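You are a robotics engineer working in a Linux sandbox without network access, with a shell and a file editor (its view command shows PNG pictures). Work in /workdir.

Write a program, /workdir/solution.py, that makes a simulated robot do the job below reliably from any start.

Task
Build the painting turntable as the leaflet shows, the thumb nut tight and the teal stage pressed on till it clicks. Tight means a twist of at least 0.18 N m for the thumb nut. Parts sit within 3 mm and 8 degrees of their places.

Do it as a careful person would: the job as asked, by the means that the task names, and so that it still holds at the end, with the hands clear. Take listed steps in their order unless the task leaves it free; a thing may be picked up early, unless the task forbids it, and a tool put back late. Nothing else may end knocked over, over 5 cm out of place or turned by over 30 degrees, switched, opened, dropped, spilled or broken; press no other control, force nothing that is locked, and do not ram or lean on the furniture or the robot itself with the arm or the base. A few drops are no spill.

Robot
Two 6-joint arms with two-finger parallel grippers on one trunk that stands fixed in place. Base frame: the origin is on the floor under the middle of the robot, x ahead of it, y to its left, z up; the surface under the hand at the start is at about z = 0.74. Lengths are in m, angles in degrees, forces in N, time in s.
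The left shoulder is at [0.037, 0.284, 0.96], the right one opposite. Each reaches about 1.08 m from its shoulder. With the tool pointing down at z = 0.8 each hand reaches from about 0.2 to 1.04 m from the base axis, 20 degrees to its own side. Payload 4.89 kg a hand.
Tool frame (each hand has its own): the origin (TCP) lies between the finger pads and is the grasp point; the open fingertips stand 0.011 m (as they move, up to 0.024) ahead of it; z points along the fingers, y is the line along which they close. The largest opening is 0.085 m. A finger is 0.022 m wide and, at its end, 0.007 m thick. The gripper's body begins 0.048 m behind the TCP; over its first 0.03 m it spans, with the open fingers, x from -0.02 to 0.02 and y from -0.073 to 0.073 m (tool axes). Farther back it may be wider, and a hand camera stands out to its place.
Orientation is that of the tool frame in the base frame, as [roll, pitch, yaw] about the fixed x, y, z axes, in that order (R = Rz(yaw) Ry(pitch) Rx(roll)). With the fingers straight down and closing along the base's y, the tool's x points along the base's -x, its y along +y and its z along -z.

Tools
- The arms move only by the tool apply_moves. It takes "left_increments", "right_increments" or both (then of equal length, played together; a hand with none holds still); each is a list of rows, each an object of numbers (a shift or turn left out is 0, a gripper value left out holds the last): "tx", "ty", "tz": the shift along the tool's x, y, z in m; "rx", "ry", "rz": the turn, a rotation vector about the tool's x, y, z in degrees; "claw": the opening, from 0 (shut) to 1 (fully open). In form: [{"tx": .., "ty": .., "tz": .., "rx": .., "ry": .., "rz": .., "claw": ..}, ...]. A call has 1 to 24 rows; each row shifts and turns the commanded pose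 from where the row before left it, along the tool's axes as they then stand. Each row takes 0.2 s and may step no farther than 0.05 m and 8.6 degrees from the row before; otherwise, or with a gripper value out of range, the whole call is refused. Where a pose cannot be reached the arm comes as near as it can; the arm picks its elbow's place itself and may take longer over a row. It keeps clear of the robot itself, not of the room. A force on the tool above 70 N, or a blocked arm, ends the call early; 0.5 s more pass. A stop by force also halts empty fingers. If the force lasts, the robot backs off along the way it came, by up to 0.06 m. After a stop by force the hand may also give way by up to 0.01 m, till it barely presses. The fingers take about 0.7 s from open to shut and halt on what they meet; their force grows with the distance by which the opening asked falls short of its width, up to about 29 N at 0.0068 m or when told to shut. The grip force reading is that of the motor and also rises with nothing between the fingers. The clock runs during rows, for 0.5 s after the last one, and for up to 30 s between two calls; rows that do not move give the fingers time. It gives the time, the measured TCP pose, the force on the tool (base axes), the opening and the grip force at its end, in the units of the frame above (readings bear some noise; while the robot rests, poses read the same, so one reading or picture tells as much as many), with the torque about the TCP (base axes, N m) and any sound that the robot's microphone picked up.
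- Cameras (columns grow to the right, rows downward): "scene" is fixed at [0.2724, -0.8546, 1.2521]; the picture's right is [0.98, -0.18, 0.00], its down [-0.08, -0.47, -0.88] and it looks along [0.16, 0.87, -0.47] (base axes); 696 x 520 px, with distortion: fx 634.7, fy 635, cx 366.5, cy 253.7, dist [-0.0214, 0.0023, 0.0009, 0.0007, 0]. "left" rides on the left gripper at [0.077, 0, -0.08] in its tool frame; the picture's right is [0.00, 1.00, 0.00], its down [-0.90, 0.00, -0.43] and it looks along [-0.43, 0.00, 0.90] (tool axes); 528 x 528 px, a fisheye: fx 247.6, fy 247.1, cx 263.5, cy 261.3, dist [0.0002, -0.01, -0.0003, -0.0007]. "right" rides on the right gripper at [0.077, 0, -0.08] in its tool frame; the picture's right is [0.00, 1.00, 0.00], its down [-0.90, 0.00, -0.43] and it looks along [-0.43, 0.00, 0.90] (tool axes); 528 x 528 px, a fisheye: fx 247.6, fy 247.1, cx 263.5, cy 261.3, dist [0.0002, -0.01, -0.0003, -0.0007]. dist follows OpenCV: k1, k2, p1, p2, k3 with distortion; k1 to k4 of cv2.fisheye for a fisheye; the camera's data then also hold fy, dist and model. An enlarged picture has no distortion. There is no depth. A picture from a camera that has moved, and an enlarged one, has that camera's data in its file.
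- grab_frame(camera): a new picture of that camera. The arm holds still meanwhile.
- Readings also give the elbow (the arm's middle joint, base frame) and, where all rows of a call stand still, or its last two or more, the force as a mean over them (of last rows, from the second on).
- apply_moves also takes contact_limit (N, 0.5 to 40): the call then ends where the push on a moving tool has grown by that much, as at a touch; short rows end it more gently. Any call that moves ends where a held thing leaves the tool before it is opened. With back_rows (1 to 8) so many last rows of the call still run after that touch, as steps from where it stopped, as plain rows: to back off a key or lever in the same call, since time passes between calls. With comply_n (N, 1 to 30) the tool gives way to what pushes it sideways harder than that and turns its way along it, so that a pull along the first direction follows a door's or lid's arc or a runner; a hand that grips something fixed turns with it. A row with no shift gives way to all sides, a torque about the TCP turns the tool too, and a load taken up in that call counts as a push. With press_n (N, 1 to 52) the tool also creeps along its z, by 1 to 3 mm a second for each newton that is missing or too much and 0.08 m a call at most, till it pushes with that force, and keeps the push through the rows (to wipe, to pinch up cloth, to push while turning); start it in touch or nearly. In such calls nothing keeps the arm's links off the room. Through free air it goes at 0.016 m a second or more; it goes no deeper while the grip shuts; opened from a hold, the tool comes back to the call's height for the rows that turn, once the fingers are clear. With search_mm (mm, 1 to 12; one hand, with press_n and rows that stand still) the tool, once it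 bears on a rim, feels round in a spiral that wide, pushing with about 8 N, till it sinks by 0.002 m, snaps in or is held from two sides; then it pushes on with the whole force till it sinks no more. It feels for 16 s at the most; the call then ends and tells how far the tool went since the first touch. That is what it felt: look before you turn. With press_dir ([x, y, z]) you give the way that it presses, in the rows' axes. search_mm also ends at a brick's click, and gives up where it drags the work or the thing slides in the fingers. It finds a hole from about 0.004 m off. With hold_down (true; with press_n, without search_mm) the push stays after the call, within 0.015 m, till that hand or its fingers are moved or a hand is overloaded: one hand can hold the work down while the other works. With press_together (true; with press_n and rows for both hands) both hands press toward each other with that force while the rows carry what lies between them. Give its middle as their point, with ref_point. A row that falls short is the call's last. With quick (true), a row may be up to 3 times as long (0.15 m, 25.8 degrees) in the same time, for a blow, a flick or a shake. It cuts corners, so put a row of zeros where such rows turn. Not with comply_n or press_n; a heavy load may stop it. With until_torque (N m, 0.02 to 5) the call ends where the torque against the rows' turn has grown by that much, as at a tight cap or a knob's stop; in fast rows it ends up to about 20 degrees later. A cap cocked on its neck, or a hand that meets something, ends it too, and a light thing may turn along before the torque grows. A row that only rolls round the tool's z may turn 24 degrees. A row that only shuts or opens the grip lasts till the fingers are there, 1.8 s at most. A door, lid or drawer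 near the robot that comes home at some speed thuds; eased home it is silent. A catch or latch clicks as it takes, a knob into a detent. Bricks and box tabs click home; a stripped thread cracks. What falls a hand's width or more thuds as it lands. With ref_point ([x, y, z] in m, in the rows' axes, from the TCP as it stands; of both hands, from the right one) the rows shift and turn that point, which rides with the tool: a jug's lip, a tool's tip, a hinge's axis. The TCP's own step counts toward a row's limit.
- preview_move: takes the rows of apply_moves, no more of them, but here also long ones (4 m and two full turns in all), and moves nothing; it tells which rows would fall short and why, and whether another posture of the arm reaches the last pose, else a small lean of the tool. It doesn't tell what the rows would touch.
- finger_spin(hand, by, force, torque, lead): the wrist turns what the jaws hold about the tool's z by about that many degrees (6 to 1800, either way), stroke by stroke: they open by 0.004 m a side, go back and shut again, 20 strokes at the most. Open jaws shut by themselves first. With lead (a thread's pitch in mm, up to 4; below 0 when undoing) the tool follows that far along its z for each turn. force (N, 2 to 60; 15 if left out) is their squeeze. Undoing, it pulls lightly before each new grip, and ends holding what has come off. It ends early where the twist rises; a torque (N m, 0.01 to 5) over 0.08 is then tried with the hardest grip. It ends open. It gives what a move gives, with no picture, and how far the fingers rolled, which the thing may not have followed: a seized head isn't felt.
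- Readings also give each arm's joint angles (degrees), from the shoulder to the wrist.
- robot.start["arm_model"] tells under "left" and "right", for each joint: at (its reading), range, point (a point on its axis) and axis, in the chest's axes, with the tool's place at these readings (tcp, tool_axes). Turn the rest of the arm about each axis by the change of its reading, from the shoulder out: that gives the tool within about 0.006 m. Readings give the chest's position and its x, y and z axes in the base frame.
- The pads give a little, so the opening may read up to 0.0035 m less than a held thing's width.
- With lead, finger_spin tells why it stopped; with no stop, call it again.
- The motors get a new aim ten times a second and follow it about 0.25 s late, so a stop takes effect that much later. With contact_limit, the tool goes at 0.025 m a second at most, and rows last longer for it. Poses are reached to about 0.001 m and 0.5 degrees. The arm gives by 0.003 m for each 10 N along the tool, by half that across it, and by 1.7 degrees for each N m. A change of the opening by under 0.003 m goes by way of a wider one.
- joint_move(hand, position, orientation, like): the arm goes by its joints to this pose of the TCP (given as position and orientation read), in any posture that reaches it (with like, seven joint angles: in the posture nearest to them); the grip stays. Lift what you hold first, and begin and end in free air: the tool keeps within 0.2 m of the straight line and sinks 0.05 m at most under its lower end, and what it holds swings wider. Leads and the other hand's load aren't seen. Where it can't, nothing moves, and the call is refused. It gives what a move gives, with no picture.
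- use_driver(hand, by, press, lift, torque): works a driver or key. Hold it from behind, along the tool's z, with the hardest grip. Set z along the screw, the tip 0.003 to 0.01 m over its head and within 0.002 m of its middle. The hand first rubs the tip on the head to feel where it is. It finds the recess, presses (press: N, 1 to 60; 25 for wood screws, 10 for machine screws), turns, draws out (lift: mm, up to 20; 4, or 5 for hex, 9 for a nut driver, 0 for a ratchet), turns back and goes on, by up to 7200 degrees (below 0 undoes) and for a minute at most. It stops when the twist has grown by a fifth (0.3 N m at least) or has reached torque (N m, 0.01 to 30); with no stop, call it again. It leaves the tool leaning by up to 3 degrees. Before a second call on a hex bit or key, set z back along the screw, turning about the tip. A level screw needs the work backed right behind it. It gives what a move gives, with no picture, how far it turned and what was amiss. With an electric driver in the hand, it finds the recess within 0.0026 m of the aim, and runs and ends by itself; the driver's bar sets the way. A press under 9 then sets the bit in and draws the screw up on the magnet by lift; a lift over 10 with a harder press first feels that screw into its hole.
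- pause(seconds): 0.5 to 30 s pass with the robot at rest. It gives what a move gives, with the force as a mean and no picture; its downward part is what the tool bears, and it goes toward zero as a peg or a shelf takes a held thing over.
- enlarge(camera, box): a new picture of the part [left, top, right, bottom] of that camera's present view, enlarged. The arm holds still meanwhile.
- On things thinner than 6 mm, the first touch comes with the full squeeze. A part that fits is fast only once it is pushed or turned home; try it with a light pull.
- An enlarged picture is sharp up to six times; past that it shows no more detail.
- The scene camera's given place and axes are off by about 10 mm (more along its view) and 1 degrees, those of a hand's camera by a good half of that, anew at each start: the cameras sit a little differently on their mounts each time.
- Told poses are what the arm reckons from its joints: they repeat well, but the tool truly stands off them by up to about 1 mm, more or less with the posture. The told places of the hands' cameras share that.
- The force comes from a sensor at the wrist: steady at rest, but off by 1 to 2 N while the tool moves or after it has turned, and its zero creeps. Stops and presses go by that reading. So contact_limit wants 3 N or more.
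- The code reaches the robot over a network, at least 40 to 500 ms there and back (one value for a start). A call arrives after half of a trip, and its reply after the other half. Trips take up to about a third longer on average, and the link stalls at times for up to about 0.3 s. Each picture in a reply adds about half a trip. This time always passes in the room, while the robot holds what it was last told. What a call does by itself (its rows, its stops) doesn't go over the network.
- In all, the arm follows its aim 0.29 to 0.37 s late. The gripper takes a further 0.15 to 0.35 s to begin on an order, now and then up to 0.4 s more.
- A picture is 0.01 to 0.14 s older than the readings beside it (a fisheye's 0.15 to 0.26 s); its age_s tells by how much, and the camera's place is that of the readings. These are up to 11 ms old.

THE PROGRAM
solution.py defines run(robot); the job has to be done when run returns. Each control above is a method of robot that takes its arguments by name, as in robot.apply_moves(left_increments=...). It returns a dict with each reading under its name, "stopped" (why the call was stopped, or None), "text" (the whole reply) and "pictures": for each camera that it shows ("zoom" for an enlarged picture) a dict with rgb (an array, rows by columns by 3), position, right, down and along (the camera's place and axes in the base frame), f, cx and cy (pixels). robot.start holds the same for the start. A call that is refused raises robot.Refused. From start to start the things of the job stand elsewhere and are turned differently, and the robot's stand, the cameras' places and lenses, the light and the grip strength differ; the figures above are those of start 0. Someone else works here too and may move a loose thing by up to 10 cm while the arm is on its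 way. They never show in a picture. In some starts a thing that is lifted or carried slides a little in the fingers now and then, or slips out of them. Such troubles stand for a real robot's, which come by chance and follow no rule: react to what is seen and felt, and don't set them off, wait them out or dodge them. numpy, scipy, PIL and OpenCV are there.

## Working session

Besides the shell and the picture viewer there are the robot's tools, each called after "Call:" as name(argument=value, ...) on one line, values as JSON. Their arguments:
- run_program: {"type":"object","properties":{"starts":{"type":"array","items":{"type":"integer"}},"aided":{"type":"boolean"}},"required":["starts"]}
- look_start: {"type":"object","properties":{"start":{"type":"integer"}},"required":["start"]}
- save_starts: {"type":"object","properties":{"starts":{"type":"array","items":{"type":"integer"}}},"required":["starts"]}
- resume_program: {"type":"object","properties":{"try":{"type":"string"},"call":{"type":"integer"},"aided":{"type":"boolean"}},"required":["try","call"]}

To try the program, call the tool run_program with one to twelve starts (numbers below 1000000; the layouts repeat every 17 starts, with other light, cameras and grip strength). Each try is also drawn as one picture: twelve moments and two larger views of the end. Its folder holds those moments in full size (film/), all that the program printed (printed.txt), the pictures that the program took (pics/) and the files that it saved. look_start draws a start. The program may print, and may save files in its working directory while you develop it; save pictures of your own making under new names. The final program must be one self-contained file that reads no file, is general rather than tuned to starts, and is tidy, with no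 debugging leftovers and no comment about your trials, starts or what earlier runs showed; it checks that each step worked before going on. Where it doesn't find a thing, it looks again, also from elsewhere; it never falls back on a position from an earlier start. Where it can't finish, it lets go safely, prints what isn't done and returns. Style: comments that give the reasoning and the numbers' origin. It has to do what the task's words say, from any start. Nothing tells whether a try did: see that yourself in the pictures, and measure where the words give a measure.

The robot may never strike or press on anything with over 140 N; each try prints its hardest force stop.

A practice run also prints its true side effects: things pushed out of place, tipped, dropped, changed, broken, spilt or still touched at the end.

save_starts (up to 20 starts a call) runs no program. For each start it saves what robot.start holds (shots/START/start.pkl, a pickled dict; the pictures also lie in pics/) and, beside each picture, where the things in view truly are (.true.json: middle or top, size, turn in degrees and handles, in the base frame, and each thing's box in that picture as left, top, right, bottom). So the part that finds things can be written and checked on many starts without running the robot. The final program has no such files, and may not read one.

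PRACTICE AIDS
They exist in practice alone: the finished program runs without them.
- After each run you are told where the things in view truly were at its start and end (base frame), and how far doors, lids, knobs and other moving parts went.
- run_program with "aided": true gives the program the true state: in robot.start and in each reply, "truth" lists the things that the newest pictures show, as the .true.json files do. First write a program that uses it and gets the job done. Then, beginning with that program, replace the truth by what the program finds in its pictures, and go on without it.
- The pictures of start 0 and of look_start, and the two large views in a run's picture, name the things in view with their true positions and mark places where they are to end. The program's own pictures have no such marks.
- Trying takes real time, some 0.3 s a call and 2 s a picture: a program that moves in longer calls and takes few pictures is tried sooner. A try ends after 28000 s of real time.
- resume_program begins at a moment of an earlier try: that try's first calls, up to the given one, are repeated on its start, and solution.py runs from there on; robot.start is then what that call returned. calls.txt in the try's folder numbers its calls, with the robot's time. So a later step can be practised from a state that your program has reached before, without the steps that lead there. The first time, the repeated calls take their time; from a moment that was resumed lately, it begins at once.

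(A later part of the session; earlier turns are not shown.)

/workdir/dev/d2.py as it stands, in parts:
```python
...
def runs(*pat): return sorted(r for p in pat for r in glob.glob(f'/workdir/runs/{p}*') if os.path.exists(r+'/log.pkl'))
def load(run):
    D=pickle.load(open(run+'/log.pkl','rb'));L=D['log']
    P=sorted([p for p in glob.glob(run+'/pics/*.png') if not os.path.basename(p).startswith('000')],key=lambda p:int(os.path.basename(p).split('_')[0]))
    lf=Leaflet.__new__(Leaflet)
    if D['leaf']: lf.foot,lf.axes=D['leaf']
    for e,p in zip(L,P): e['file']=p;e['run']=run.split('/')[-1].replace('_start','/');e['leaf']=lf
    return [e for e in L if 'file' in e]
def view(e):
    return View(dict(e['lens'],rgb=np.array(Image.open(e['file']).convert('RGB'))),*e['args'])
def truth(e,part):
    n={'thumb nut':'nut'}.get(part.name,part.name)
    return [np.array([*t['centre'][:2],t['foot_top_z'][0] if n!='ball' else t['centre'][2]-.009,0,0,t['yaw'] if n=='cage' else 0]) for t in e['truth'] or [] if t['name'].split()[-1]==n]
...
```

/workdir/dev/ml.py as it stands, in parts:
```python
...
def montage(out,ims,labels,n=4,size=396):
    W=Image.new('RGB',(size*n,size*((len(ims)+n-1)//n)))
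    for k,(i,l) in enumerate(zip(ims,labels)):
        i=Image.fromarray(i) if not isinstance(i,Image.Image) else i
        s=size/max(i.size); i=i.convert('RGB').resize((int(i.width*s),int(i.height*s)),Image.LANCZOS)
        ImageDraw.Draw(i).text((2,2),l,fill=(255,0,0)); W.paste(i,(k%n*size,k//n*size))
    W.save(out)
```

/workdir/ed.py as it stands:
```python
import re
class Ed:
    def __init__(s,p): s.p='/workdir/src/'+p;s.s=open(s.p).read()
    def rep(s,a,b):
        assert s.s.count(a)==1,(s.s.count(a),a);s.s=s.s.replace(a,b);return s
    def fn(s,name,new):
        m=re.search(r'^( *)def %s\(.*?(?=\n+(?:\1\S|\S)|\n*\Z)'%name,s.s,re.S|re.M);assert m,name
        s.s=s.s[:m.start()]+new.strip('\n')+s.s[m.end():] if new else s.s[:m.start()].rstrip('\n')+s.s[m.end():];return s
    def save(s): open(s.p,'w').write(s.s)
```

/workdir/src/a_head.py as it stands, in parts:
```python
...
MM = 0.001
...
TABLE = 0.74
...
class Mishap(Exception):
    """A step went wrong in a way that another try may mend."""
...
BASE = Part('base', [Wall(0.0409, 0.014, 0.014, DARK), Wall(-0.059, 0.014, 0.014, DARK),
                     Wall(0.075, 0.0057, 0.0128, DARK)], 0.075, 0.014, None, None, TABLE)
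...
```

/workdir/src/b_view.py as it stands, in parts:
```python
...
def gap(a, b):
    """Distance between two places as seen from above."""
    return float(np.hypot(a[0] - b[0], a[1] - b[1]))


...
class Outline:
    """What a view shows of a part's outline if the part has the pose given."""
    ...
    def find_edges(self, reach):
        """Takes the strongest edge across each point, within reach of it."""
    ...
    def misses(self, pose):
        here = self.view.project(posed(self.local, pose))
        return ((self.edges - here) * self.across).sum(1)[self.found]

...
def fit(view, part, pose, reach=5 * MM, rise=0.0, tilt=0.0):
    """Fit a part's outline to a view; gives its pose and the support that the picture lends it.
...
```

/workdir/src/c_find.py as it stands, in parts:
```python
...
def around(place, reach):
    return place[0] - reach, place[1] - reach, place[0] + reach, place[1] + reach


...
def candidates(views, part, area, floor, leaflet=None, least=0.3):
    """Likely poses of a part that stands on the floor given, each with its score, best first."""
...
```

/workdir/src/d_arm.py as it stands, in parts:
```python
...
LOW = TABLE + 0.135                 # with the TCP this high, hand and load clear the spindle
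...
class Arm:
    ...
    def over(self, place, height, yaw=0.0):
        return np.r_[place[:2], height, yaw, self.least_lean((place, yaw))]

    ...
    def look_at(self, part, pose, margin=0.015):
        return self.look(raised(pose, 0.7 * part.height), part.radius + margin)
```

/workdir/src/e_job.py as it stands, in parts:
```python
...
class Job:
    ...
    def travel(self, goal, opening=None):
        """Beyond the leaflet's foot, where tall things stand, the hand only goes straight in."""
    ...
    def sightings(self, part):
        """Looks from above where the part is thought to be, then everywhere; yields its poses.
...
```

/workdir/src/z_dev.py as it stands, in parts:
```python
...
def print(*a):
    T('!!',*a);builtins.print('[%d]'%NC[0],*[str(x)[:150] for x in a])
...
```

```bash
cd /workdir/src; sed -n 300,560p e_job.py
```

```text
            arm.align(raised(station, 0.022), 0.6 * MM)
            arm.lower(station[2])
            if arm.position[2] - station[2] < 2.5 * MM:
                break
            grips = [grip for grip in grips if abs(grip[0] - grips[0][0]) > 15]
        else:
            raise Mishap('the fingers find no room beside it')
        arm.fingers(0)
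        if not arm.holds(part):
            self.doubts.append(pose)
            raise Mishap('the fingers missed it')
        self.guesses[part.name].pop(0)
        arm.load = Load(part, pose, arm)
        arm.rise()

    def measure_closely(self, part, guess):
        view = self.arm.look_at(part, guess)
        pose, support = fit(view, part, guess, rise=3 * MM)
        if support < 0.62:
            self.doubts.append(guess)
            raise Mishap('it is no longer where it was seen')
        # The outline's size tells the height only roughly (a ball's reads 1 mm low), but well
        # enough to tell what the part lies on.
        height = pose[2] + MM * (part is BALL)
        floor = min((TABLE, PAN, PAN + 0.005, CAGE.seat, STAGE.seat), key=lambda z: abs(z - height))
        return grounded(view, part, pose, floor) if abs(floor - height) < 3 * MM else pose

    # ---- the parts that go on the spindle

    def add(self, part):
        for _ in range(TRIES):
            self.attempt(part.name, self.bring, part)
            if self.attempt(part.name, self.on_spindle, part) is not None:
                return
        raise GiveUp(f'the {part.name} would not go on')

    def bring(self, part):
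        self.fetch(part)
        arm, yaw = self.arm, 0
        arm.heard = ''
        if part is PLATTER:
            if self.free_spot is None:
                self.free_spot = arm.load.origin
            yaw = 90 * arm.sign             # the camera leads the way and sees past the platter
        if part is NUT:
            if abs(arm.load.lean) > 3 or abs(arm.load.middle[0]) > 1.5 * MM:
                self.regrip()
            yaw = self.wound_back()
        self.lower_on_spindle(yaw)
        if part is NUT:
            # Most of a turn, with the arm's give as a light spring, and the thread holds the nut.
            arm.load = None
            arm.play([{'tz': 1.5 * MM}] + REST + [{'rz': 20.0}] * 15)
        arm.release()
        arm.rise()

    def regrip(self):
        """The nut can be spun only if it is held on the hand's axis, which needs an open spot."""
        arm, part = self.arm, self.arm.load.part
        station = arm.load.station(self.free_spot, self.free_spot[2], 0)
        self.travel(raised(station, LOW - station[2]))
        arm.move(raised(station, 0.02), wary=True)
        arm.lower(station[2] - MM)
        self.guesses[part.name].insert(0, self.free_spot)
        arm.release()
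        self.fetch(part)

    def lower_on_spindle(self, yaw):
        arm, load, part = self.arm, self.arm.load, self.arm.load.part
        rest = part.seat + LOOSE.get(part.name, 0)
        aside = [0, 0.12 * arm.sign * (part is PLATTER)]
        for shift in np.array([(0, 0), (0, 0), (1, 0), (-1, 0), (0, 1), (0, -1)]) * MM:
            self.watch_base(lambda: load.station(self.axis + aside, SPINDLE_TIP + 0.035, yaw))
            self.watch_load()
            arm.move(load.station(self.axis + shift, SPINDLE_TIP + 0.02, yaw))
            # The part is lined up anew above each edge that it has to pass.
            stops = [edge + 4 * MM for edge in (SPINDLE_TIP, SHOULDER) if edge > rest]
            for start, end in zip(stops, stops[1:] + [rest - 2 * MM]):
                arm.align(load.station(self.axis + shift, start, yaw))
                if arm.lower(load.station(self.axis, end, yaw)[2]):
                    break
            if load.pose(arm)[2] < rest + (1.2 if part is NUT else 3) * MM:
                return
        raise Mishap('it catches on the spindle')

    def on_spindle(self, part):
        """The height of the part's foot if a picture shows it on the spindle, else None."""
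        arm, loose = self.arm, LOOSE.get(part.name, 0)
        self.travel(self.over_base(), WIDE)
        guess = np.r_[self.axis, part.seat + loose / 2, 0, 0, 0]
        if part is PLATTER:
            pose, support = fit(arm.look_at(part, guess), part, guess, rise=3 * MM, tilt=1)
            if support > 0.6 and gap(pose, guess) < 6 * MM and abs(pose[2] - part.seat) < 3 * MM:
                self.disc, self.axis = PLATTER, pose[:2]
                return pose[2]
            return None
        view = self.watch_base(self.over_base)
        if part is CAGE:
            return CAGE.seat if self.watch_cage(view) else None
        guess[:2] = self.axis
        pose, support = fit(arm.look_at(part, guess), part, guess, rise=loose / 2 + 2 * MM)
        if (support > 0.55 and gap(pose, guess) < 2.5 * MM
                and abs(pose[2] - guess[2]) < loose / 2 + 3 * MM):
            return pose[2]
        return None

    # ---- the balls

    def watch_cage(self, view):
        """Measures the cage, which turns freely; tells whether it is on the spindle."""
        for _, guess in candidates([view], CAGE, around(self.axis, 0.09), CAGE.seat, least=0.1)[:1]:
            pose, support = fit(view, CAGE, np.r_[self.axis, guess[2:]], reach=3 * MM, rise=0.3 * MM)
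            if support > 0.3 and gap(pose, self.axis) < 3 * MM:
                self.cage = pose
                return True
        return False

    def pockets(self):
        return posed(np.c_[POCKETS, np.zeros(6)], self.cage)

    def empty_pockets(self):
        """The way from the spindle to each pocket that has no ball."""
        view = self.watch_base(self.over_base)
        if not self.watch_cage(view):
            raise Mishap('the cage is not seen on the base')
        return [pocket[:2] - self.axis for pocket in self.pockets() if not glints(view, pocket)]

    def fill_cage(self):
        for _ in range(len(POCKETS) + 2 * TRIES):
            empty = self.attempt(BALL.name, self.empty_pockets)
            if empty == []:
                return
            if empty:
                self.attempt(BALL.name, self.bring_ball, empty[0])
        raise GiveUp('the balls would not go in')

    def bring_ball(self, spoke):
        self.fetch(BALL)
        arm, load = self.arm, self.arm.load
        # The fingers close along the race, give or take 30 degrees, and so clear the spindle.
        yaw = (np.degrees(np.arctan2(spoke[1], spoke[0])) + 90) % 180 - 90
        yaw -= np.clip(yaw, -30, 30)
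        load.lean = arm.least_lean((self.axis + spoke, yaw))
        view = self.watch_base(lambda: load.station(self.axis + spoke, SPINDLE_TIP + 0.03, yaw))
        if not self.watch_cage(view):
            raise Mishap('the cage is not seen on the base')
        self.watch_load()
        pocket = min(self.pockets(), key=lambda pocket: gap(pocket, self.axis + spoke))
        station = load.station(pocket, BALL.seat, yaw)
        arm.align(raised(station, 0.014), 0.5 * MM)
        # The fingertips end just above the pocket's ring; the ball drops the last few mm.
        arm.lower(max(station[2], CAGE.seat + 0.0088 + fingertip(BALL.width)
                      + 0.011 * abs(np.sin(np.radians(load.lean)))))
        if load.pose(arm)[2] > BALL.seat + 0.007:
            raise Mishap('it does not go into its pocket')
        arm.release()
        arm.rise()

    # ---- tightening and pressing

    def wound_back(self):
        """The yaw over the spindle from which the wrist has room for a 300 degree stroke."""
        out = self.axis - self.arm.shoulder
        # The forearm's plane passes 0.134 m beside the shoulder's axis.
        plane = np.arctan2(out[1], out[0]) + self.arm.sign * np.arcsin(0.134 / norm(out))
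        return np.degrees(plane) + 152

    def tighten_nut(self):
        if not any(self.attempt(NUT.name, self.run_nut_down) for _ in range(TRIES)):
            raise GiveUp('the thumb nut would not tighten')

    def run_nut_down(self):
        arm = self.arm
        if self.on_spindle(NUT) is None:
            self.add(NUT)
        yaw = self.wound_back()
        pose = np.r_[self.axis, NUT.seat + 0.005, 0, 0, 0]
        self.travel(np.r_[self.axis, LOW, yaw, 0], NUT.width + 0.01)
        for _ in range(25):
            pose, support = fit(arm.look_at(NUT, pose), NUT, pose, reach=3 * MM, rise=3 * MM)
            if support < 0.5 or gap(pose, arm.position) > 5 * MM:
                raise Mishap('it is not under the hand')
            self.axis = pose[:2]
            # The torque reading drifts as the wrist turns, so the seat is felt only in a short
            # stroke. The nut's height tells how long a stroke is safe without feeling.
            stroke = float(np.clip((pose[2] - NUT.seat) / PITCH * 360, 48, 300))
            arm.align(self.grip_station(NUT, pose, yaw, 0, 0), 0.6 * MM)
            self.bear_on_nut()
            if stroke > 48:
                arm.play([{'rz': stroke / 16}] * 16, until_torque=0.8)
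                seated = False
            else:
                seated = arm.play([{'rz': stroke / 8}] * 8, until_torque=0.17)
            arm.release()
            back = arm.here[3] - yaw
            count = int(abs(back) / 23) + 1
            arm.play([{'rz': float(back / count)}] * count + [{'tz': -1.5 * MM}] + REST)
            if seated and self.twist_tight():
                height = self.on_spindle(NUT)
                return height is not None and height < NUT.seat + 2 * MM
        return False

    def bear_on_nut(self):
        """Grips, and bears down by some 5 N, so that the base does not turn on the table."""
        self.arm.fingers(0)
        self.arm.play([{'tz': 1.5 * MM}])

    def twist_tight(self):
        """Turns in small steps to 0.3 N m: the 0.18 asked for, and the sensor's error on top."""
        arm = self.arm
        zero = arm.read('torque')[2]
        self.bear_on_nut()
        twists = [0.0]
        while len(twists) < 15 and sum(twists[-2:]) / 2 < 0.28:
            arm.play([{'rz': 2.0}] + REST)
            twists.append(arm.read('torque')[2] - zero)
        arm.release()
        return sum(twists[-2:]) / 2 >= 0.28

    def press_stage(self):
        if not any(self.attempt(STAGE.name, self.push_stage, force) for force in (14, 20, 28, 40)):
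            raise GiveUp('the stage would not click on')

    def push_stage(self, force):
        arm = self.arm
        station = arm.over(self.axis, LOW)
        self.travel(station, 0.02)
        top = STAGE.seat + STAGE.height + fingertip(0.02)
        arm.lower(top)
        arm.play(REST * 5, press_n=force, press_dir=(-UP @ arm.axes).tolist())
        arm.rise()
        height = self.on_spindle(STAGE)
        if height is None:
            self.add(STAGE)
        return height is not None and ('snap' in arm.heard or 'click' in arm.heard)


def run(robot):
    job = Job(robot)
    steps = job.steps()
    try:
        while steps:
            steps[0][1]()
            steps.pop(0)
        print('The turntable is built.')
    except (GiveUp, Mishap, robot.Refused) as reason:
        print(f'Stopped: {reason}. Not done: {"; ".join(name for name, _ in steps)}.')
        job.let_go()
    job.attempt('parking', job.park)
```

```bash
cd /workdir; cut -c1-220 runs/015_start22/trace.txt | head -30; echo; cut -c1-220 runs/015_start32/trace.txt | head -30; cat dev/ml.py; grep -h calibrate_camera runs/015*/trace.txt
```

```text
[12 16] read_survey front 0.616 {'base': [(0.51, -0.15), (0.87, 0.33)]}
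[15 25]   fit pick_out base sc 0.92 sup 0.98 [ 505.8 -147.4  731.8]  d [ 2.7 -1.2 -8.2] err [-0.2  2.6 -8.2] tilt 0
[25 43] calibrate_camera [0.41, -2.16, -8.03, 0.07, -0.09, -0.01]
[28 51]   fit pick_out base sc 0.93 sup 0.94 [ 511.9 -160.   743.1]  d [1.  0.9 3.1] err [  5.9 -10.    3.1] tilt 0
[38 69] !! calibration: the views of the base disagree
[40 72] fingers 95.2 -> 85.2 F [ 0.2 -0.4  0.1] T -0.01 z 866.5
[42 74]   fit pick_out base sc 0.94 sup 0.95 [ 511.5 -160.3  742.8]  d [0.3 1.4 2.8] err [  5.5 -10.3   2.8] tilt 0
[52 91] !! calibration: the views of the base disagree
[54 94] fingers 95.2 -> 85.2 F [ 0.1 -0.2  0. ] T 0.00 z 866.6
[56 96]   fit pick_out base sc 0.92 sup 0.91 [ 511.4 -159.9  742.9]  d [0.3 0.3 2.9] err [ 5.4 -9.9  2.9] tilt 0
[58 100]   fit pick_out base sc 0.47 sup 0.05 [915.2 331.1 730.5]  d [ 8.1 -0.3 -9.5] err [409.2 481.1  -9.5] tilt 0
[58 100]   fit pick_out base sc 0.35 sup 0.07 [1075.   334.7  744.7]  d [-11.5  -2.3   4.7] err [569.  484.7   4.7] tilt 0
[60 104]   fit pick_out base sc 0.94 sup 0.95 [ 512.1 -159.8  743. ]  d [0.9 0.7 3. ] err [ 6.1 -9.8  3. ] tilt 0
[62 107]   fit pick_out base sc 0.76 sup 0.80 [ 510.7 -159.6  740.9]  d [1.3 6.5 0.9] err [ 4.7 -9.6  0.9] tilt 0
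[64 110]   fit pick_out base sc 0.62 sup 0.78 [ 510.9 -159.   744.8]  d [10.8  1.6  4.8] err [ 4.9 -9.   4.8] tilt 0
[64 110]   fit pick_out base sc 0.35 sup 0.07 [175.4 -73.2 725.3]  d [ -6.9   1.4 -14.7] err [-330.6   76.8  -14.7] tilt 0
[66 112]   fit pick_out base sc 0.50 sup 1.00 [ 511.4 -160.6  744.1]  d [-5.3  3.7  4.1] err [  5.4 -10.6   4.1] tilt 0
[68 115]   fit pick_out base sc 0.42 sup 0.85 [ 513.  -159.5  745.6]  d [-0.1 -8.2  5.6] err [ 7.  -9.5  5.6] tilt 0
[70 119]   fit pick_out base sc 0.74 sup 0.08 [ 181.8 -212.2  743.1]  d [-2.3  6.3  3.1] err [-324.2  -62.2    3.1] tilt 0
[70 119]   fit pick_out base sc 0.70 sup 0.59 [ 509.7 -160.5  741.9]  d [13.3  1.8  1.9] err [  3.7 -10.5   1.9] tilt 0
[74 125]   fit pick_out base sc 0.69 sup 0.08 [ 506.6 -171.   723.8]  d [  6.5 -12.2 -16.2] err [  0.6 -21.  -16.2] tilt 0
[74 125]   fit pick_out base sc 0.36 sup 0.07 [178.2  47.9 749.3]  d [-4.1  0.9  9.3] err [-327.8  197.9    9.3] tilt 0
[74 125]   fit pick_out base sc 0.33 sup 0.04 [110.1 188.2 781.9]  d [ 13.9 -12.   41.9] err [-395.9  338.2   41.9] tilt 0
[94 159] !! calibration: none is to be seen
[96 162] fingers 95.2 -> 85.2 F [ 0.  -0.5  0.5] T -0.01 z 1039.9
[106 172]   fit pick_out base sc 0.33 sup 0.07 [186.7 646.4 757.8]  d [ 4.5  1.2 17.8] err [-319.3  796.4   17.8] tilt 0
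[112 180]   fit pick_out base sc 0.42 sup 0.84 [ 512.5 -159.7  745.5]  d [-0.6 -8.4  5.5] err [ 6.5 -9.7  5.5] tilt 0
[114 183]   fit pick_out base sc 0.91 sup 0.86 [ 511.2 -160.   741.9]  d [0.6 0.8 1.9] err [  5.2 -10.    1.9] tilt 0
[124 200] !! calibration: the views of the base disagree
[126 203] fingers 95.2 -> 85.2 F [ 0.3 -0.4 -0.3] T -0.02 z 867.2

[12 15] read_survey front 0.572 {'base': [(0.41, 0.03)]}
[15 25]   fit pick_out base sc 0.91 sup 0.96 [403.5  28.1 745.1]  d [-0.2  0.8  5.1] err [ 7.5 -3.9  5.1] tilt 0
[25 42] !! calibration: the views of the base disagree
[27 44] fingers 95.3 -> 85.3 F [ 0.  -0.3  0.2] T -0.01 z 866.1
[29 47]   fit pick_out base sc 0.90 sup 0.94 [403.7  28.3 745.1]  d [0.3 0.7 5.1] err [ 7.7 -3.7  5.1] tilt 0
[39 64] !! calibration: the views of the base disagree
[41 66] fingers 95.3 -> 85.3 F [ 0.  -0.2  0. ] T -0.01 z 866.4
[43 69]   fit pick_out base sc 0.90 sup 0.95 [403.3  28.1 745.2]  d [-0.4  1.2  5.2] err [ 7.3 -3.9  5.2] tilt 0
[45 70]   fit pick_out base sc 0.92 sup 0.92 [403.7  29.4 744.1]  d [-2.  -0.7  4.1] err [ 7.7 -2.6  4.1] tilt 0
[47 72]   fit pick_out base sc 0.89 sup 0.79 [402.6  27.3 744.6]  d [ 0.6 -0.9  4.6] err [ 6.6 -4.7  4.6] tilt 0
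[49 75]   fit pick_out base sc 0.62 sup 0.89 [407.1  29.1 746.6]  d [-2.3  4.5  6.6] err [11.1 -2.9  6.6] tilt 0
[51 77]   fit pick_out base sc 0.59 sup 0.66 [406.   26.5 747.3]  d [-1.7  0.1  7.3] err [10.  -5.5  7.3] tilt 0
[53 80]   fit pick_out base sc 0.79 sup 0.76 [399.1  29.5 742.6]  d [-1.  -6.1  2.6] err [ 3.1 -2.5  2.6] tilt 0
[55 82]   fit pick_out base sc 0.75 sup 0.66 [399.4  26.3 741.7]  d [-2.6 -3.7  1.7] err [ 3.4 -5.7  1.7] tilt 0
[55 82]   fit pick_out base sc 0.68 sup 0.06 [141.3 467.4 744.1]  d [4.8 5.5 4.1] err [-254.7  435.4    4.1] tilt 0
[55 82]   fit pick_out base sc 0.48 sup 0.03 [134.8 182.9 717.3]  d [ -1.6  -4.2 -22.7] err [-261.2  150.9  -22.7] tilt 0
[69 104]   fit pick_out base sc 0.36 sup 0.09 [181.  244.4 747. ]  d [1.5 1.3 7. ] err [-215.   212.4    7. ] tilt 0
[73 113]   fit pick_out base sc 0.73 sup 0.07 [891.  482.9 741.1]  d [-0.8  4.2  1.1] err [495.  450.9   1.1] tilt 0
[79 123] !! calibration: none is to be seen
[81 126] fingers 95.3 -> 85.3 F [ 0.3 -0.4 -0.6] T 0.01 z 1040.2
[95 141]   fit pick_out base sc 0.62 sup 0.91 [407.5  29.  746.3]  d [-1.9  4.4  6.3] err [11.5 -3.   6.3] tilt 0
[97 143]   fit pick_out base sc 0.84 sup 0.95 [404.7  27.7 746.1]  d [ 0.1 -0.7  6.1] err [ 8.7 -4.3  6.1] tilt 0
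[107 160] !! calibration: the views of the base disagree
[109 163] fingers 95.3 -> 85.3 F [0.1 0.  0.1] T -0.01 z 865.1
[111 165]   fit pick_out base sc 0.90 sup 0.93 [403.5  28.4 744.9]  d [-1.4 -0.7  4.9] err [ 7.5 -3.6  4.9] tilt 0
[121 182] calibrate_camera [7.77, 5.93, 4.81, 0.46, 0.18, -0.99]
[124 190]   fit pick_out base sc 0.87 sup 0.99 [404.5  24.4 747.1]  d [-0.9  0.8  7.1] err [ 8.5 -7.6  7.1] tilt 0
[126 192]   fit pick_out base sc 0.83 sup 0.99 [405.   24.2 747.8]  d [-0.  -1.9  7.8] err [ 9.  -7.8  7.8] tilt 0
[136 208] !! calibration: the views of the base disagree
[138 211] fingers 95.3 -> 85.3 F [ 0.2  0.4 -0.1] T 0.01 z 865.7
import pickle,sys
from PIL import Image,ImageDraw
def montage(out,ims,labels,n=4,size=396):
    W=Image.new('RGB',(size*n,size*((len(ims)+n-1)//n)))
    for k,(i,l) in enumerate(zip(ims,labels)):
        i=Image.fromarray(i) if not isinstance(i,Image.Image) else i
        s=size/max(i.size); i=i.convert('RGB').resize((int(i.width*s),int(i.height*s)),Image.LANCZOS)
        ImageDraw.Draw(i).text((2,2),l,fill=(255,0,0)); W.paste(i,(k%n*size,k//n*size))
    W.save(out)
[25 46] calibrate_camera [0.05, -2.64, -4.78, -0.18, 0.2, -0.13]
[38 73] calibrate_camera [-6.69, 0.74, 2.7, 0.03, -0.08, -0.08]
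[25 46] calibrate_camera [-7.33, 2.16, 7.21, -0.75, 0.16, -0.35]
[38 74] calibrate_camera [-2.6, 1.27, -1.62, 0.11, -0.5, -0.42]
[25 44] calibrate_camera [-6.75, 2.55, 1.4, 0.66, 0.43, 0.24]
[38 70] calibrate_camera [-6.39, -5.39, 10.72, 0.42, 0.28, -0.13]
[25 44] calibrate_camera [6.82, -5.58, -0.6, -0.05, -0.2, -0.02]
[38 70] calibrate_camera [0.39, -3.46, 0.81, 0.55, 0.06, 0.54]
[25 42] calibrate_camera [4.99, -1.22, -12.39, -0.08, -0.04, 0.12]
[38 67] calibrate_camera [-1.01, -2.95, 0.32, -0.18, 0.29, -0.28]
[25 43] calibrate_camera [0.41, -2.16, -8.03, 0.07, -0.09, -0.01]
[25 51] calibrate_camera [-1.32, 8.54, -2.59, 0.43, 0.11, 0.31]
[38 82] calibrate_camera [0.85, -0.81, -11.79, 0.27, 0.19, 0.32]
[25 52] calibrate_camera [-10.53, -1.39, 7.45, 0.13, 0.16, 0.35]
[38 83] calibrate_camera [-8.51, 0.74, 14.28, -0.17, -0.41, -0.59]
[25 47] calibrate_camera [-5.43, -4.26, -5.84, 0.11, -0.05, 0.22]
[38 75] calibrate_camera [-4.19, 6.29, 6.38, -0.09, 0.18, 0.62]
[25 42] calibrate_camera [4.51, -0.14, 4.08, 0.81, -0.73, 0.1]
[38 69] calibrate_camera [0.4, -1.31, -0.56, 0.06, -0.51, -0.03]
[121 182] calibrate_camera [7.77, 5.93, 4.81, 0.46, 0.18, -0.99]
[25 42] calibrate_camera [2.59, 4.62, -6.98, 0.41, 0.24, -0.42]
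[38 67] calibrate_camera [1.72, -4.45, -2.99, 0.18, 0.14, -0.05]
```

```bash
cd /workdir; cat > /tmp/e1.py <<'EOF'
import sys; sys.path.insert(0,'/workdir')
from ed import Ed
Ed('b_view.py').fn('calibrate','''
def calibrate(views, poses):
    """Fit the camera's mount, with the base's place, to the base's circles in all views.

    poses are where each view, still uncalibrated, shows the base.
    """
    mount, pose = views[0].mount, np.r_[np.mean(poses, axis=0)[:2], TABLE, 0, 0, 0]
    x = np.r_[mount, pose[:2] / MM]
    for window in (2 * MM, 2 * MM, 1 * MM):
        edges = [Outline(view, BASE, at).find_edges(window) for view, at in zip(views, poses)]

        def errors(x):
            mount[:], pose[:2] = x[:6], x[6:] * MM
            return np.concatenate([e.misses(pose) for e in edges] + [x[:6] / 100])

        for loss in ('soft_l1', 'cauchy'):
            x = least_squares(errors, x, loss=loss, f_scale=window / MM / 8, max_nfev=40).x
        errors(x)
        poses = [pose.copy()] * len(views)
    return pose, min(e.support(pose) for e in edges)
''').save()
Ed('e_job.py').fn('calibrate_camera','''
    def calibrate_camera(self):
        """Views from two heights, from the side and turned both ways fix all of the mount."""
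        arm, views, poses = self.arm, [], []
        arm.mount[:] = 0
        base = next(self.sightings(BASE))
        self.guesses[BASE.name].insert(0, base)
        for x, y, z, yaw in ((0, 0, 0.1, 0), (-0.05, 0, 0, -90), (0, 0.06 * arm.sign, 0, 0),
                             (-0.05, 0, 0, 90), (0, 0, -0.009, 0)):
            self.travel(arm.over(base[:2] + [x, y], LOW + z, yaw))
            views.append(arm.look_at(BASE, base, 0.025))
            found = candidates(views[-1:], BASE, around(base, 0.13), TABLE)
            if not found:
                raise Mishap('the base is no longer where it was seen')
            poses.append(fit(views[-1], BASE, found[0][1], reach=8 * MM, rise=0.015, tilt=1)[0])
        base, support = calibrate(views, poses)
        if support < 0.45:
            raise Mishap('the views of the base disagree')
        self.axis = base[:2]
        return True
''').save()
EOF
python3 /tmp/e1.py
cat > dev/t_cal2.py <<'EOF'
import sys; sys.path.insert(0,'/workdir/dev')
from d2 import *
from multiprocessing import Pool
def one(r):
    L=[e for e in load(r) if e['tag']=='calibrate_camera'];out=[]
    for k in range(0,len(L)-4,5):
        E=L[k:k+5];V=[view(e) for e in E];m=np.zeros(6)
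        for v in V: v.mount=m
        tb=truth(E[0],BASE)[0];base=tb+[.008,-.008,0,0,0,0];P=[];S=[];C=[]
        for v in V:
            f=candidates([v],BASE,around(base,.13),TABLE)
            p,s=fit(v,BASE,f[0][1],reach=8*MM,rise=.015,tilt=1);P.append(p);S.append(s);C.append(gap(p,f[0][1])*1e3)
        p,s=calibrate(V,P)
        out.append('%s %s sup %s cand %s -> %.2f err %s mount %s'%(E[0]['run'],E[0]['cam'],np.array(S),np.round(C),s,(p-tb)[:2]*1e3,m))
    return out
if __name__=='__main__':
    for o in Pool(8).map(one,runs(*sys.argv[1:])): print('\n'.join(o))
EOF
nproc; OMP_NUM_THREADS=1 python3 dev/t_cal2.py 014 015
```

```text
2
014/14 right sup [1.   1.   0.94 0.97 1.  ] cand [0. 3. 3. 3. 2.] -> 0.94 err [-0.3   0.27] mount [-8.17  1.24  7.65 -0.04  0.31 -0.93]
014/14 left sup [1.   1.   0.95 0.99 1.  ] cand [1. 2. 3. 7. 2.] -> 0.94 err [-0.29 -0.1 ] mount [-2.23 -2.04 -1.29  0.02  0.31 -0.44]
014/19 right sup [1.   1.   0.96 1.   1.  ] cand [1. 1. 1. 2. 0.] -> 0.97 err [-0.19 -0.03] mount [-6.86  2.37  1.53  0.65  0.43  0.19]
014/19 left sup [1.   0.97 0.95 1.   1.  ] cand [2. 5. 4. 4. 3.] -> 0.91 err [-0.6  -0.48] mount [-6.98 -5.46 10.16  0.42  0.47 -0.31]
014/28 right sup [1.   0.99 0.94 1.   1.  ] cand [3. 4. 4. 5. 6.] -> 0.95 err [0.13 0.36] mount [-4.23 -3.94 -5.33  0.19 -0.41  0.4 ]
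014/28 left sup [1.   1.   0.96 0.96 1.  ] cand [0. 2. 2. 2. 2.] -> 0.78 err [0.07 0.45] mount [-4.05  6.24  6.49 -0.05  0.14  0.25]
015/17 right sup [1.   0.99 0.98 1.   1.  ] cand [3. 4. 4. 6. 3.] -> 0.99 err [-0.39  0.01] mount [ 0.05 -2.64 -4.78 -0.18  0.2  -0.13]
015/17 left sup [1.   1.   0.95 0.96 1.  ] cand [1. 1. 1. 1. 1.] -> 0.94 err [-0.3  0.3] mount [-6.7   0.74  2.7   0.03 -0.08 -0.08]
015/18 right sup [1.   1.   0.94 0.95 1.  ] cand [1. 2. 2. 3. 2.] -> 0.94 err [-0.55 -0.01] mount [-7.33  2.16  7.21 -0.75  0.16 -0.35]
015/18 left sup [1.   1.   0.96 0.97 1.  ] cand [3. 5. 4. 6. 3.] -> 0.94 err [-1.37  0.4 ] mount [-2.6   1.27 -1.62  0.11 -0.5  -0.42]
015/19 right sup [1.   1.   0.97 1.   1.  ] cand [1. 1. 1. 2. 0.] -> 0.99 err [-0.23 -0.  ] mount [-6.75  2.55  1.4   0.66  0.43  0.24]
015/19 left sup [1.   0.97 0.95 1.   1.  ] cand [1. 5. 4. 3. 3.] -> 0.76 err [-0.61 -0.74] mount [-6.39 -5.39 10.72  0.42  0.28 -0.13]
015/20 right sup [1.   0.98 0.96 0.99 1.  ] cand [2. 3. 3. 2. 2.] -> 0.96 err [-0.22  0.19] mount [ 6.82 -5.58 -0.6  -0.05 -0.2  -0.02]
015/20 left sup [1.   0.98 0.95 1.   1.  ] cand [2. 2. 2. 5. 2.] -> 0.95 err [ 0.24 -0.8 ] mount [ 0.39 -3.46  0.81  0.55  0.06  0.54]
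015/21 right sup [1.   1.   0.97 0.97 1.  ] cand [ 5.  9. 10.  9.  8.] -> 0.95 err [-0.48 -1.03] mount [  4.99  -1.22 -12.39  -0.08  -0.04   0.12]
015/21 left sup [1.   0.98 0.96 0.99 1.  ] cand [1. 4. 2. 5. 2.] -> 0.94 err [-1.29  0.18] mount [-1.01 -2.95  0.32 -0.18  0.29 -0.28]
015/22 right sup [1.   1.   0.96 0.99 1.  ] cand [3. 5. 6. 6. 5.] -> 0.96 err [ 0.46 -0.37] mount [ 0.41 -2.16 -8.03  0.07 -0.09 -0.01]
015/22 left sup [1.   1.   0.97 0.94 1.  ] cand [1. 1. 0. 2. 1.] -> 0.94 err [-0.72  0.3 ] mount [ 4.68  5.1   1.36 -0.87  0.36  0.18]
015/22 left sup [1.   1.   0.96 0.94 1.  ] cand [2. 1. 0. 2. 2.] -> 0.94 err [-0.7   0.28] mount [ 5.29  6.35  1.66 -0.64  0.16  0.43]
015/22 left sup [1.   1.   0.98 0.94 1.  ] cand [1. 1. 1. 2. 1.] -> 0.94 err [-0.68  0.25] mount [ 5.32  5.87  1.68 -0.7   0.2   0.23]
015/22 left sup [1.   1.   0.97 0.94 1.  ] cand [2. 1. 0. 2. 2.] -> 0.94 err [-0.64  0.45] mount [ 5.38  6.22  1.71 -0.65  0.19  0.2 ]
015/24 right sup [1.   1.   0.96 0.95 1.  ] cand [1. 2. 3. 4. 3.] -> 0.96 err [-0.86 -0.19] mount [-1.32  8.54 -2.59  0.43  0.11  0.31]
015/24 left sup [1.   0.99 0.95 0.99 1.  ] cand [4. 7. 8. 8. 6.] -> 0.97 err [-0.87 -0.49] mount [  0.85  -0.81 -11.79   0.27   0.19   0.32]
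015/25 right sup [1.   1.   0.96 1.   1.  ] cand [1. 3. 4. 3. 2.] -> 0.96 err [-0.06 -0.  ] mount [-10.53  -1.39   7.45   0.13   0.16   0.35]
015/25 left sup [1.   0.99 0.94 0.95 1.  ] cand [1. 4. 4. 5. 3.] -> 0.94 err [0.36 0.11] mount [-8.51  0.74 14.28 -0.17 -0.41 -0.59]
015/28 right sup [1.   0.99 0.95 1.   1.  ] cand [3. 4. 5. 3. 4.] -> 0.96 err [-0.12  0.55] mount [-5.43 -4.26 -5.84  0.11 -0.05  0.22]
015/28 left sup [1.   1.   0.96 0.97 1.  ] cand [0. 2. 2. 3. 2.] -> 0.91 err [-0.04  0.12] mount [-4.19  6.29  6.38 -0.09  0.18  0.62]
015/30 right sup [1.   0.99 0.95 0.99 1.  ] cand [1. 1. 1. 3. 0.] -> 0.93 err [-0.23  1.04] mount [ 4.51 -0.14  4.08  0.81 -0.73  0.1 ]
015/30 left sup [1.   0.99 0.95 0.99 1.  ] cand [2. 2. 2. 4. 3.] -> 0.95 err [0.02 0.14] mount [ 0.4  -1.31 -0.56  0.06 -0.51 -0.02]
015/32 right sup [1.   1.   0.95 0.96 1.  ] cand [1. 2. 2. 1. 1.] -> 0.95 err [-0.59  0.36] mount [ 7.5   5.99  4.72  0.57  0.26 -1.26]
015/32 right sup [1.   1.   0.95 0.97 1.  ] cand [1. 2. 2. 1. 2.] -> 0.95 err [-0.49  0.29] mount [ 8.28  6.36  5.18  0.54  0.03 -0.97]
015/32 right sup [1.   1.   0.98 0.96 1.  ] cand [1. 2. 3. 2. 1.] -> 0.60 err [-0.55  0.58] mount [ 7.7   5.88  4.78  0.5   0.23 -1.26]
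015/32 right sup [1.   1.   0.95 0.96 1.  ] cand [1. 2. 2. 0. 1.] -> 0.95 err [-0.54  0.28] mount [ 7.77  5.93  4.81  0.46  0.18 -0.99]
015/32 left sup [1.   1.   0.94 0.95 1.  ] cand [1. 4. 2. 1. 2.] -> 0.95 err [ 0.15 -0.36] mount [ 9.08  9.    7.22  0.28 -0.06 -0.23]
015/32 left sup [1.   1.   0.94 0.94 1.  ] cand [1. 4. 1. 3. 1.] -> 0.93 err [ 0.03 -0.2 ] mount [ 9.25 10.27  7.37  0.54 -0.06 -0.13]
015/32 left sup [1.   1.   0.94 0.94 1.  ] cand [1. 4. 2. 2. 2.] -> 0.91 err [ 0.05 -0.02] mount [ 8.78  8.63  6.87  0.19  0.09 -0.41]
015/32 left sup [1.   1.   0.94 0.95 1.  ] cand [1. 4. 1. 1. 1.] -> 0.94 err [ 0.09 -0.31] mount [ 8.3  10.09  6.78  0.41  0.16  0.11]
015/33 right sup [1.   1.   0.97 0.95 1.  ] cand [3. 4. 5. 6. 4.] -> 0.96 err [-0.28 -0.19] mount [ 2.59  4.62 -6.98  0.41  0.24 -0.42]
015/33 left sup [1.   0.98 0.95 1.   1.  ] cand [2. 5. 3. 5. 3.] -> 0.97 err [ 0.28 -0.57] mount [ 1.72 -4.45 -2.99  0.18  0.14 -0.05]
```

```bash
cd /workdir; python3 - <<'EOF'
from ed import Ed
Ed('b_view.py').rep("return pose, min(e.support(pose) for e in edges)","return pose, np.mean([e.support(pose) for e in edges])").save()
Ed('e_job.py').rep("if support < 0.45:\n            raise Mishap('the views","if support < 0.65:\n            raise Mishap('the views").save()
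EOF
for s in 17 19 33; do echo "== $s"; grep -B9 -A3 -E '!! ball' runs/015_start$s/trace.txt | cut -c1-190; done
```

```text
== 17
[139 264]   fit pick_out ball sc 0.43 sup 0.28 [ 581.7 -267.5  737.6]  d [-4.   1.  -4.4] err [  10.7 -152.5   -1.9] tilt 0
[139 264]   fit pick_out ball sc 0.36 sup 0.35 [491.8 -60.8 753.5]  d [-4.3  3.7 -0.5] err [ -5.2 -52.8   0. ] tilt 66
[141 267]   fit pick_out ball sc 0.85 sup 0.77 [ 573.8 -114.1  731.6]  d [  1.7  -1.2 -10.4] err [ 2.8  0.9 -7.9] tilt 0
[141 267] grips left ball [(0, 0, 0), (-10, 0, 0), (10, 0, 0)]
[144 273]   fit measure_closely ball  sup 0.90 [ 572.4 -114.3  737.3]  d [ 2.3 -0.2 -4.7] err [ 1.4  0.7 -2.2] tilt 0
[146 276] align [-0.2  0.3  0.3]
[147 279] lower False short -0.5 F [0.3 0.7 0.2] 
[148 281] fingers 0.0 -> 18.7 F [0.6 0.4 0.5] T -0.02 z 768.7
[151 287]   fit watch_base base  sup 0.76 [450.8 -25.4 740.1]  d [0.1 0.2 0.1] err [-0.2  0.6  0.1] tilt 0
[151 287] !! ball: the cage is not seen on the base
[156 304]   stop stopped in row 7 (left hand): the force on the tool changed by as much as was asked; the commanded pose now li heard None
[156 306] lower True short 1.1 F [ 1.1 -0.1  0.8] load-axis [120.2 -89.8 -13.9]
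[157 308] fingers 28.7 -> 29.2 F [0.4 0.2 0.2] T -0.01 z 768.9
== 19
[165 312] align [-0.3  0.5 -0.5]
[166 315] lower False short -0.4 F [-0.3  0.7 -0.3] 
[167 316] fingers 0.0 -> 18.8 F [-0.6 -0.2  0. ] T 0.00 z 768.8
[171 326]   fit watch_base base  sup 0.68 [463.  -70.7 739.8]  d [ 0.4  0.2 -0.2] err [-0.  -0.7 -0.2] tilt 0
[171 326]   fit watch_cage cage  sup 0.58 [462.9 -70.8 754.2] [ 0.   0.  11.9] d [-0.1 -0.1  0.2] err [-0.1 -0.8  0.7] tilt 0
[172 326]   fit watch_load ball  sup 0.97 [ 447.5 -116.9  839. ]  d [1.  1.  1.5] err [ 0.5  1.1 -1.5] tilt 1
[172 326]   fit watch_load ball  sup 0.97 [ 446.7 -117.7  840.5]  d [0.2 0.1 3. ] err [-0.3  0.3 -0. ] tilt 1
[177 336] align [-0.7  0.4 -0.5]
[178 337] lower False short -0.3 F [ 0.   0.4 -0.6] load-axis [-15.9 -47.1   7.1]
[178 337] !! ball: it does not go into its pocket
[185 360]   stop stopped in row 9 (left hand): the force on the tool changed by as much as was asked; the commanded pose now li heard None
[185 362] lower True short 1.0 F [-0.3  0.6  1.3] load-axis [ -6.2 443.1 -14.1]
[186 364] fingers 28.8 -> 28.7 F [-0.3  0.6  0.6] T 0.00 z 765.6
--
[233 444]   fit pick_out ball sc 0.57 sup 0.27 [787.3 405.7 743.6]  d [-4.1 -7.   1.6] err [309.3 427.7  -9.9] tilt 0
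[233 444]   fit pick_out ball sc 0.55 sup 0.21 [833.7 484.4 729.9]  d [  7.5   5.2 -12.1] err [355.7 506.4 -23.6] tilt 0
[235 446]   fit pick_out ball sc 1.52 sup 0.42 [764.2 432.6 747.4]  d [-6.1 -5.1  5.4] err [286.2 454.6  -6.1] tilt 0
[235 446]   fit pick_out ball sc 1.04 sup 0.31 [801.8 467.6 725. ]  d [ 10.6  -3.4 -17. ] err [323.8 489.6 -28.5] tilt 0
[235 446]   fit pick_out ball sc 0.85 sup 0.48 [762.8 416.2 724.7]  d [  9.5  -4.6 -17.3] err [284.8 438.2 -28.8] tilt 0
[235 446]   fit pick_out ball sc 0.61 sup 0.40 [786.  401.1 744.4]  d [-4.3 -6.5  2.4] err [308.  423.1  -9.1] tilt 0
[235 446]   fit pick_out ball sc 0.54 sup 0.29 [843.5 413.1 727.5]  d [ 13.7  -3.8 -14.5] err [365.5 435.1 -26. ] tilt 0
[235 446]   fit pick_out ball sc 0.46 sup 0.29 [821.9 482.  747.3]  d [-12.6  -1.3   5.3] err [343.9 504.   -6.2] tilt 0
[237 449]   stop stopped in row 5 (left hand): the force on the tool changed by as much as was asked; the commanded pose now li heard None
[237 457] !! ball: the hand met something on its way
[239 460] fingers 43.1 -> 43.2 F [-0.7  1.1 -0.2] T 0.00 z 875.0
[242 471]   fit watch_base base  sup 0.79 [462.3 -70.6 739.9]  d [-0.2  0.  -0.1] err [-0.7 -0.6 -0.1] tilt 0
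[242 471]   fit watch_cage cage  sup 0.52 [462.3 -70.5 754.5] [ 0.   0.  11.8] d [-0.1  0.1  0.5] err [-0.7 -0.5  1. ] tilt 0
== 33
[121 206] align [-0.1  0.4 -0.2]
[122 208] lower False short -0.4 F [ 0.   0.3 -0.1] 
[123 210] fingers 0.0 -> 18.7 F [ 0.2  0.5 -0.1] T 0.00 z 768.9
[126 216]   fit watch_base base  sup 0.77 [333.1 -34.6 739.8]  d [-0.3 -0.3 -0.2] err [ 0.1 -0.6 -0.2] tilt 0
[126 216]   fit watch_cage cage  sup 0.72 [332.7 -35.1 754.3] [0.  0.  8.2] d [-0.4 -0.5  0.3] err [-0.3 -0.1  0.8] tilt 0
[127 216]   fit watch_load ball  sup 1.00 [303.2   4.5 839.3]  d [ 1.  -0.   1.4] err [ 1.2 -0.5 -1.2] tilt 1
[127 216]   fit watch_load ball  sup 0.97 [302.3   4.7 840.3]  d [0.2 0.2 2.4] err [ 0.3 -0.3 -0.2] tilt 1
[132 225] align [ 0.4 -0.2  0.3]
[133 226] lower False short 0.5 F [-0.3  0.3  0.7] load-axis [-30.7  39.2   7.1]
[133 226] !! ball: it does not go into its pocket
[139 245]   stop stopped in row 8 (left hand): the force on the tool changed by as much as was asked; the commanded pose now li heard None
[139 247] lower True short 0.7 F [ 0.1 -0.2  0.1] load-axis [223.2 -97.  -14.3]
[140 249] fingers 28.7 -> 28.4 F [ 0.2 -0.8 -0.5] T 0.01 z 766.2
```

```bash
cd /workdir; grep read_survey runs/015_start19/trace.txt | tail -1; awk -F'[][ ]' '$2>=222 && $2<=275' runs/015_start19/trace.txt | grep -v -E "sup 0.[012]" | cut -c1-150; python3 - <<'EOF'
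import sys; sys.path.insert(0,'/workdir/dev')
from d2 import *
L=load('/workdir/runs/015_start19')
print([ (t['name'],np.round(t['centre'],3).tolist()) for t in L[0]['truth'] if 'centre' in t])
E=[e for e in L if 225<=e['call']<=250]
montage('/workdir/m1.png',[np.array(Image.open(e['file']).convert('RGB')) for e in E],['%d %s'%(e['call'],e['tag']) for e in E],4,380)
EOF
```

```text
[38 70] read_survey front 0.568 {'base': [(0.46, -0.07)], 'cage': [(0.35, 0.27)], 'ball': [(0.41, 0.08), (0.28, 0.03), (0.54, 0.08), (0.25, 0.04), (0.63, 0.32), (0.46, 0.37), (0.7, 0.53), (0.73, 0.45)], 'platter': [(0.47, -0.31), (0.33, 0.03), (0.25, -0.13)], 'collar': [(0.33, -0.15), (0.19, -0.02), (0.69, 0.38)], 'thumb nut': [(0.27, -0.04)], 'stage': [(0.3, -0.49), (1.01, 0.43)]}
[223 433]   fit pick_out ball sc 1.08 sup 0.31 [776.  614.4 734.5]  d [ 5.8  1.4 -7.5] err [298.  636.4 -19. ] tilt 0
[223 433]   fit pick_out ball sc 0.61 sup 0.42 [772.5 399.6 758.9]  d [-17.8  -6.4  16.9] err [294.5 421.6   5.4] tilt 0
[225 435]   fit pick_out ball sc 1.54 sup 0.38 [775.8 442.9 734.9]  d [ 4.5 -3.6 -7.1] err [297.8 464.9 -18.6] tilt 0
[225 435]   fit pick_out ball sc 1.11 sup 0.31 [696.8 535.5 730.4]  d [  7.3   8.7 -11.6] err [218.8 557.5 -23.1] tilt 0
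[225 435]   fit pick_out ball sc 0.88 sup 0.33 [745.1 426.  747. ]  d [-9.2 -2.7  5. ] err [267.1 448.   -6.5] tilt 0
[227 437]   fit pick_out ball sc 1.54 sup 0.35 [769.5 446.3 743.5]  d [-1.4 -4.3  1.5] err [291.5 468.3 -10. ] tilt 0
[227 437]   fit pick_out ball sc 0.85 sup 0.42 [751.3 433.5 739.2]  d [-2.5 -0.1 -2.8] err [273.3 455.5 -14.3] tilt 0
[227 437]   fit pick_out ball sc 0.70 sup 0.31 [825.3 428.2 737.5]  d [-1.2 -3.1 -4.5] err [347.3 450.2 -16. ] tilt 0
[229 440]   fit pick_out ball sc 1.44 sup 0.38 [771.6 417.7 735.4]  d [ 5.8 -6.  -6.6] err [293.6 439.7 -18.1] tilt 0
[229 440]   fit pick_out ball sc 1.16 sup 0.38 [733.4 394.8 743.4]  d [ 4.7 -0.3  1.4] err [255.4 416.8 -10.1] tilt 0
[229 440]   fit pick_out ball sc 1.09 sup 0.31 [776.8 601.8 728.5]  d [ 10.3   1.1 -13.5] err [298.8 623.8 -25. ] tilt 0
[229 440]   fit pick_out ball sc 0.91 sup 0.35 [775.8 455.4 751.3]  d [-11.6  -6.2   9.3] err [297.8 477.4  -2.2] tilt 0
[231 442]   fit pick_out ball sc 1.56 sup 0.38 [794.2 453.6 715.4]  d [ 23.5   2.  -26.6] err [316.2 475.6 -38.1] tilt 0
[231 442]   fit pick_out ball sc 0.84 sup 0.40 [751.9 434.2 738.7]  d [-1.8 -0.5 -3.3] err [273.9 456.2 -14.8] tilt 0
[233 444]   fit pick_out ball sc 1.56 sup 0.31 [770.9 441.9 741.7]  d [-0.5 -4.8 -0.3] err [292.9 463.9 -11.8] tilt 0
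[233 444]   fit pick_out ball sc 1.00 sup 0.31 [790.8 470.7 737.8]  d [-1.5 -5.3 -4.2] err [312.8 492.7 -15.7] tilt 0
[233 444]   fit pick_out ball sc 0.86 sup 0.38 [761.5 429.9 727.3]  d [  7.2   0.2 -14.7] err [283.5 451.9 -26.2] tilt 0
[235 446]   fit pick_out ball sc 1.52 sup 0.42 [764.2 432.6 747.4]  d [-6.1 -5.1  5.4] err [286.2 454.6  -6.1] tilt 0
[235 446]   fit pick_out ball sc 1.04 sup 0.31 [801.8 467.6 725. ]  d [ 10.6  -3.4 -17. ] err [323.8 489.6 -28.5] tilt 0
[235 446]   fit pick_out ball sc 0.85 sup 0.48 [762.8 416.2 724.7]  d [  9.5  -4.6 -17.3] err [284.8 438.2 -28.8] tilt 0
[235 446]   fit pick_out ball sc 0.61 sup 0.40 [786.  401.1 744.4]  d [-4.3 -6.5  2.4] err [308.  423.1  -9.1] tilt 0
[237 449]   stop stopped in row 5 (left hand): the force on the tool changed by as much as was asked; the commanded pose now li heard None
[237 457] !! ball: the hand met something on its way
[239 460] fingers 43.1 -> 43.2 F [-0.7  1.1 -0.2] T 0.00 z 875.0
[242 471]   fit watch_base base  sup 0.79 [462.3 -70.6 739.9]  d [-0.2  0.  -0.1] err [-0.7 -0.6 -0.1] tilt 0
[242 471]   fit watch_cage cage  sup 0.52 [462.3 -70.5 754.5] [ 0.   0.  11.8] d [-0.1  0.1  0.5] err [-0.7 -0.5  1. ] tilt 0
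[242 471]   pockets [1, 1, 1, 1, 1, 0]
[244 474]   fit pick_out ball sc 1.42 sup 0.42 [417.7 -50.  752. ]  d [ 4.9 -2.7 -2. ] err [-11.3 -17.   -1.5] tilt 1
[254 487]   fit pick_out ball sc 1.76 sup 0.46 [242.4  42.6 724.8]  d [ -3.7   1.8 -17.2] err [ -1.6   2.6 -14.7] tilt 0
[256 490]   fit pick_out ball sc 1.63 sup 0.46 [243.9  34.5 737.8]  d [-1.1 -5.2 -4.2] err [-0.1 -5.5 -1.7] tilt 0
[258 492]   fit pick_out ball sc 1.22 sup 0.85 [244.7  39.9 738.9]  d [ 0.2 -0.4 -3.1] err [ 0.7 -0.1 -0.6] tilt 0
[258 492] grips left ball [(0, 0, 3), (-10, 0, 3), (10, 0, 3)]
[261 498]   fit measure_closely ball  sup 0.98 [244.5  40.  739.7]  d [ 0.9  0.1 -2.3] err [ 0.5 -0.   0.2] tilt 0
[262 500] align [0.1 0.1 0.2]
[263 503] lower False short 0.3 F [0.1 0.  0.3] 
[264 505] fingers 0.0 -> 18.8 F [0.1 0.  0. ] T 0.01 z 769.5
[267 512]   fit watch_base base  sup 0.79 [462.6 -70.5 739.7]  d [ 0.3  0.1 -0.3] err [-0.4 -0.5 -0.3] tilt 0
[267 512]   fit watch_cage cage  sup 0.43 [462.6 -70.5 754.4] [ 0.   0.  11.8] d [ 0.  -0.   0.4] err [-0.4 -0.5  0.9] tilt 0
[268 512]   fit watch_load ball  sup 1.00 [ 496.  -107.1  839.4]  d [ 0.  -0.  -0.3] err [-0.  -0.1 -0.1] tilt 0
[273 521] align [-0.1  0.6  0.5]
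[274 523] lower False short 0.3 F [ 0.4 -0.8  0.6] load-axis [ 33.  -36.8   3.9]
[275 525] fingers 28.8 -> 29.3 F [-0.1 -0.4  0.4] T 0.00 z 787.4
[('turntable base', [0.463, -0.07, 0.774]), ('ball cage', [0.355, 0.268, 0.752]), ('steel ball', [0.631, 0.326, 0.749]), ('steel ball', [0.244, 0.04, 0.749]), ('steel ball', [0.456, 0.373, 0.749]), ('steel ball', [0.284, 0.028, 0.749]), ('steel ball', [0.536, 0.077, 0.749]), ('steel ball', [0.41, 0.079, 0.749]), ('turntable platter', [0.474, -0.305, 0.752]), ('spindle collar', [0.332, -0.155, 0.744]), ('thumb nut', [0.27, -0.043, 0.746]), ('painting stage', [0.303, -0.49, 0.764]), ('turntable leaflet', [0.701, -0.111, 0.873]), ('red hose plug', [0.672, 0.41, 0.785]), ('platter pan', [0.419, -0.315, 0.745]), ('blue hose plug', [0.672, 0.465, 0.785])]
```

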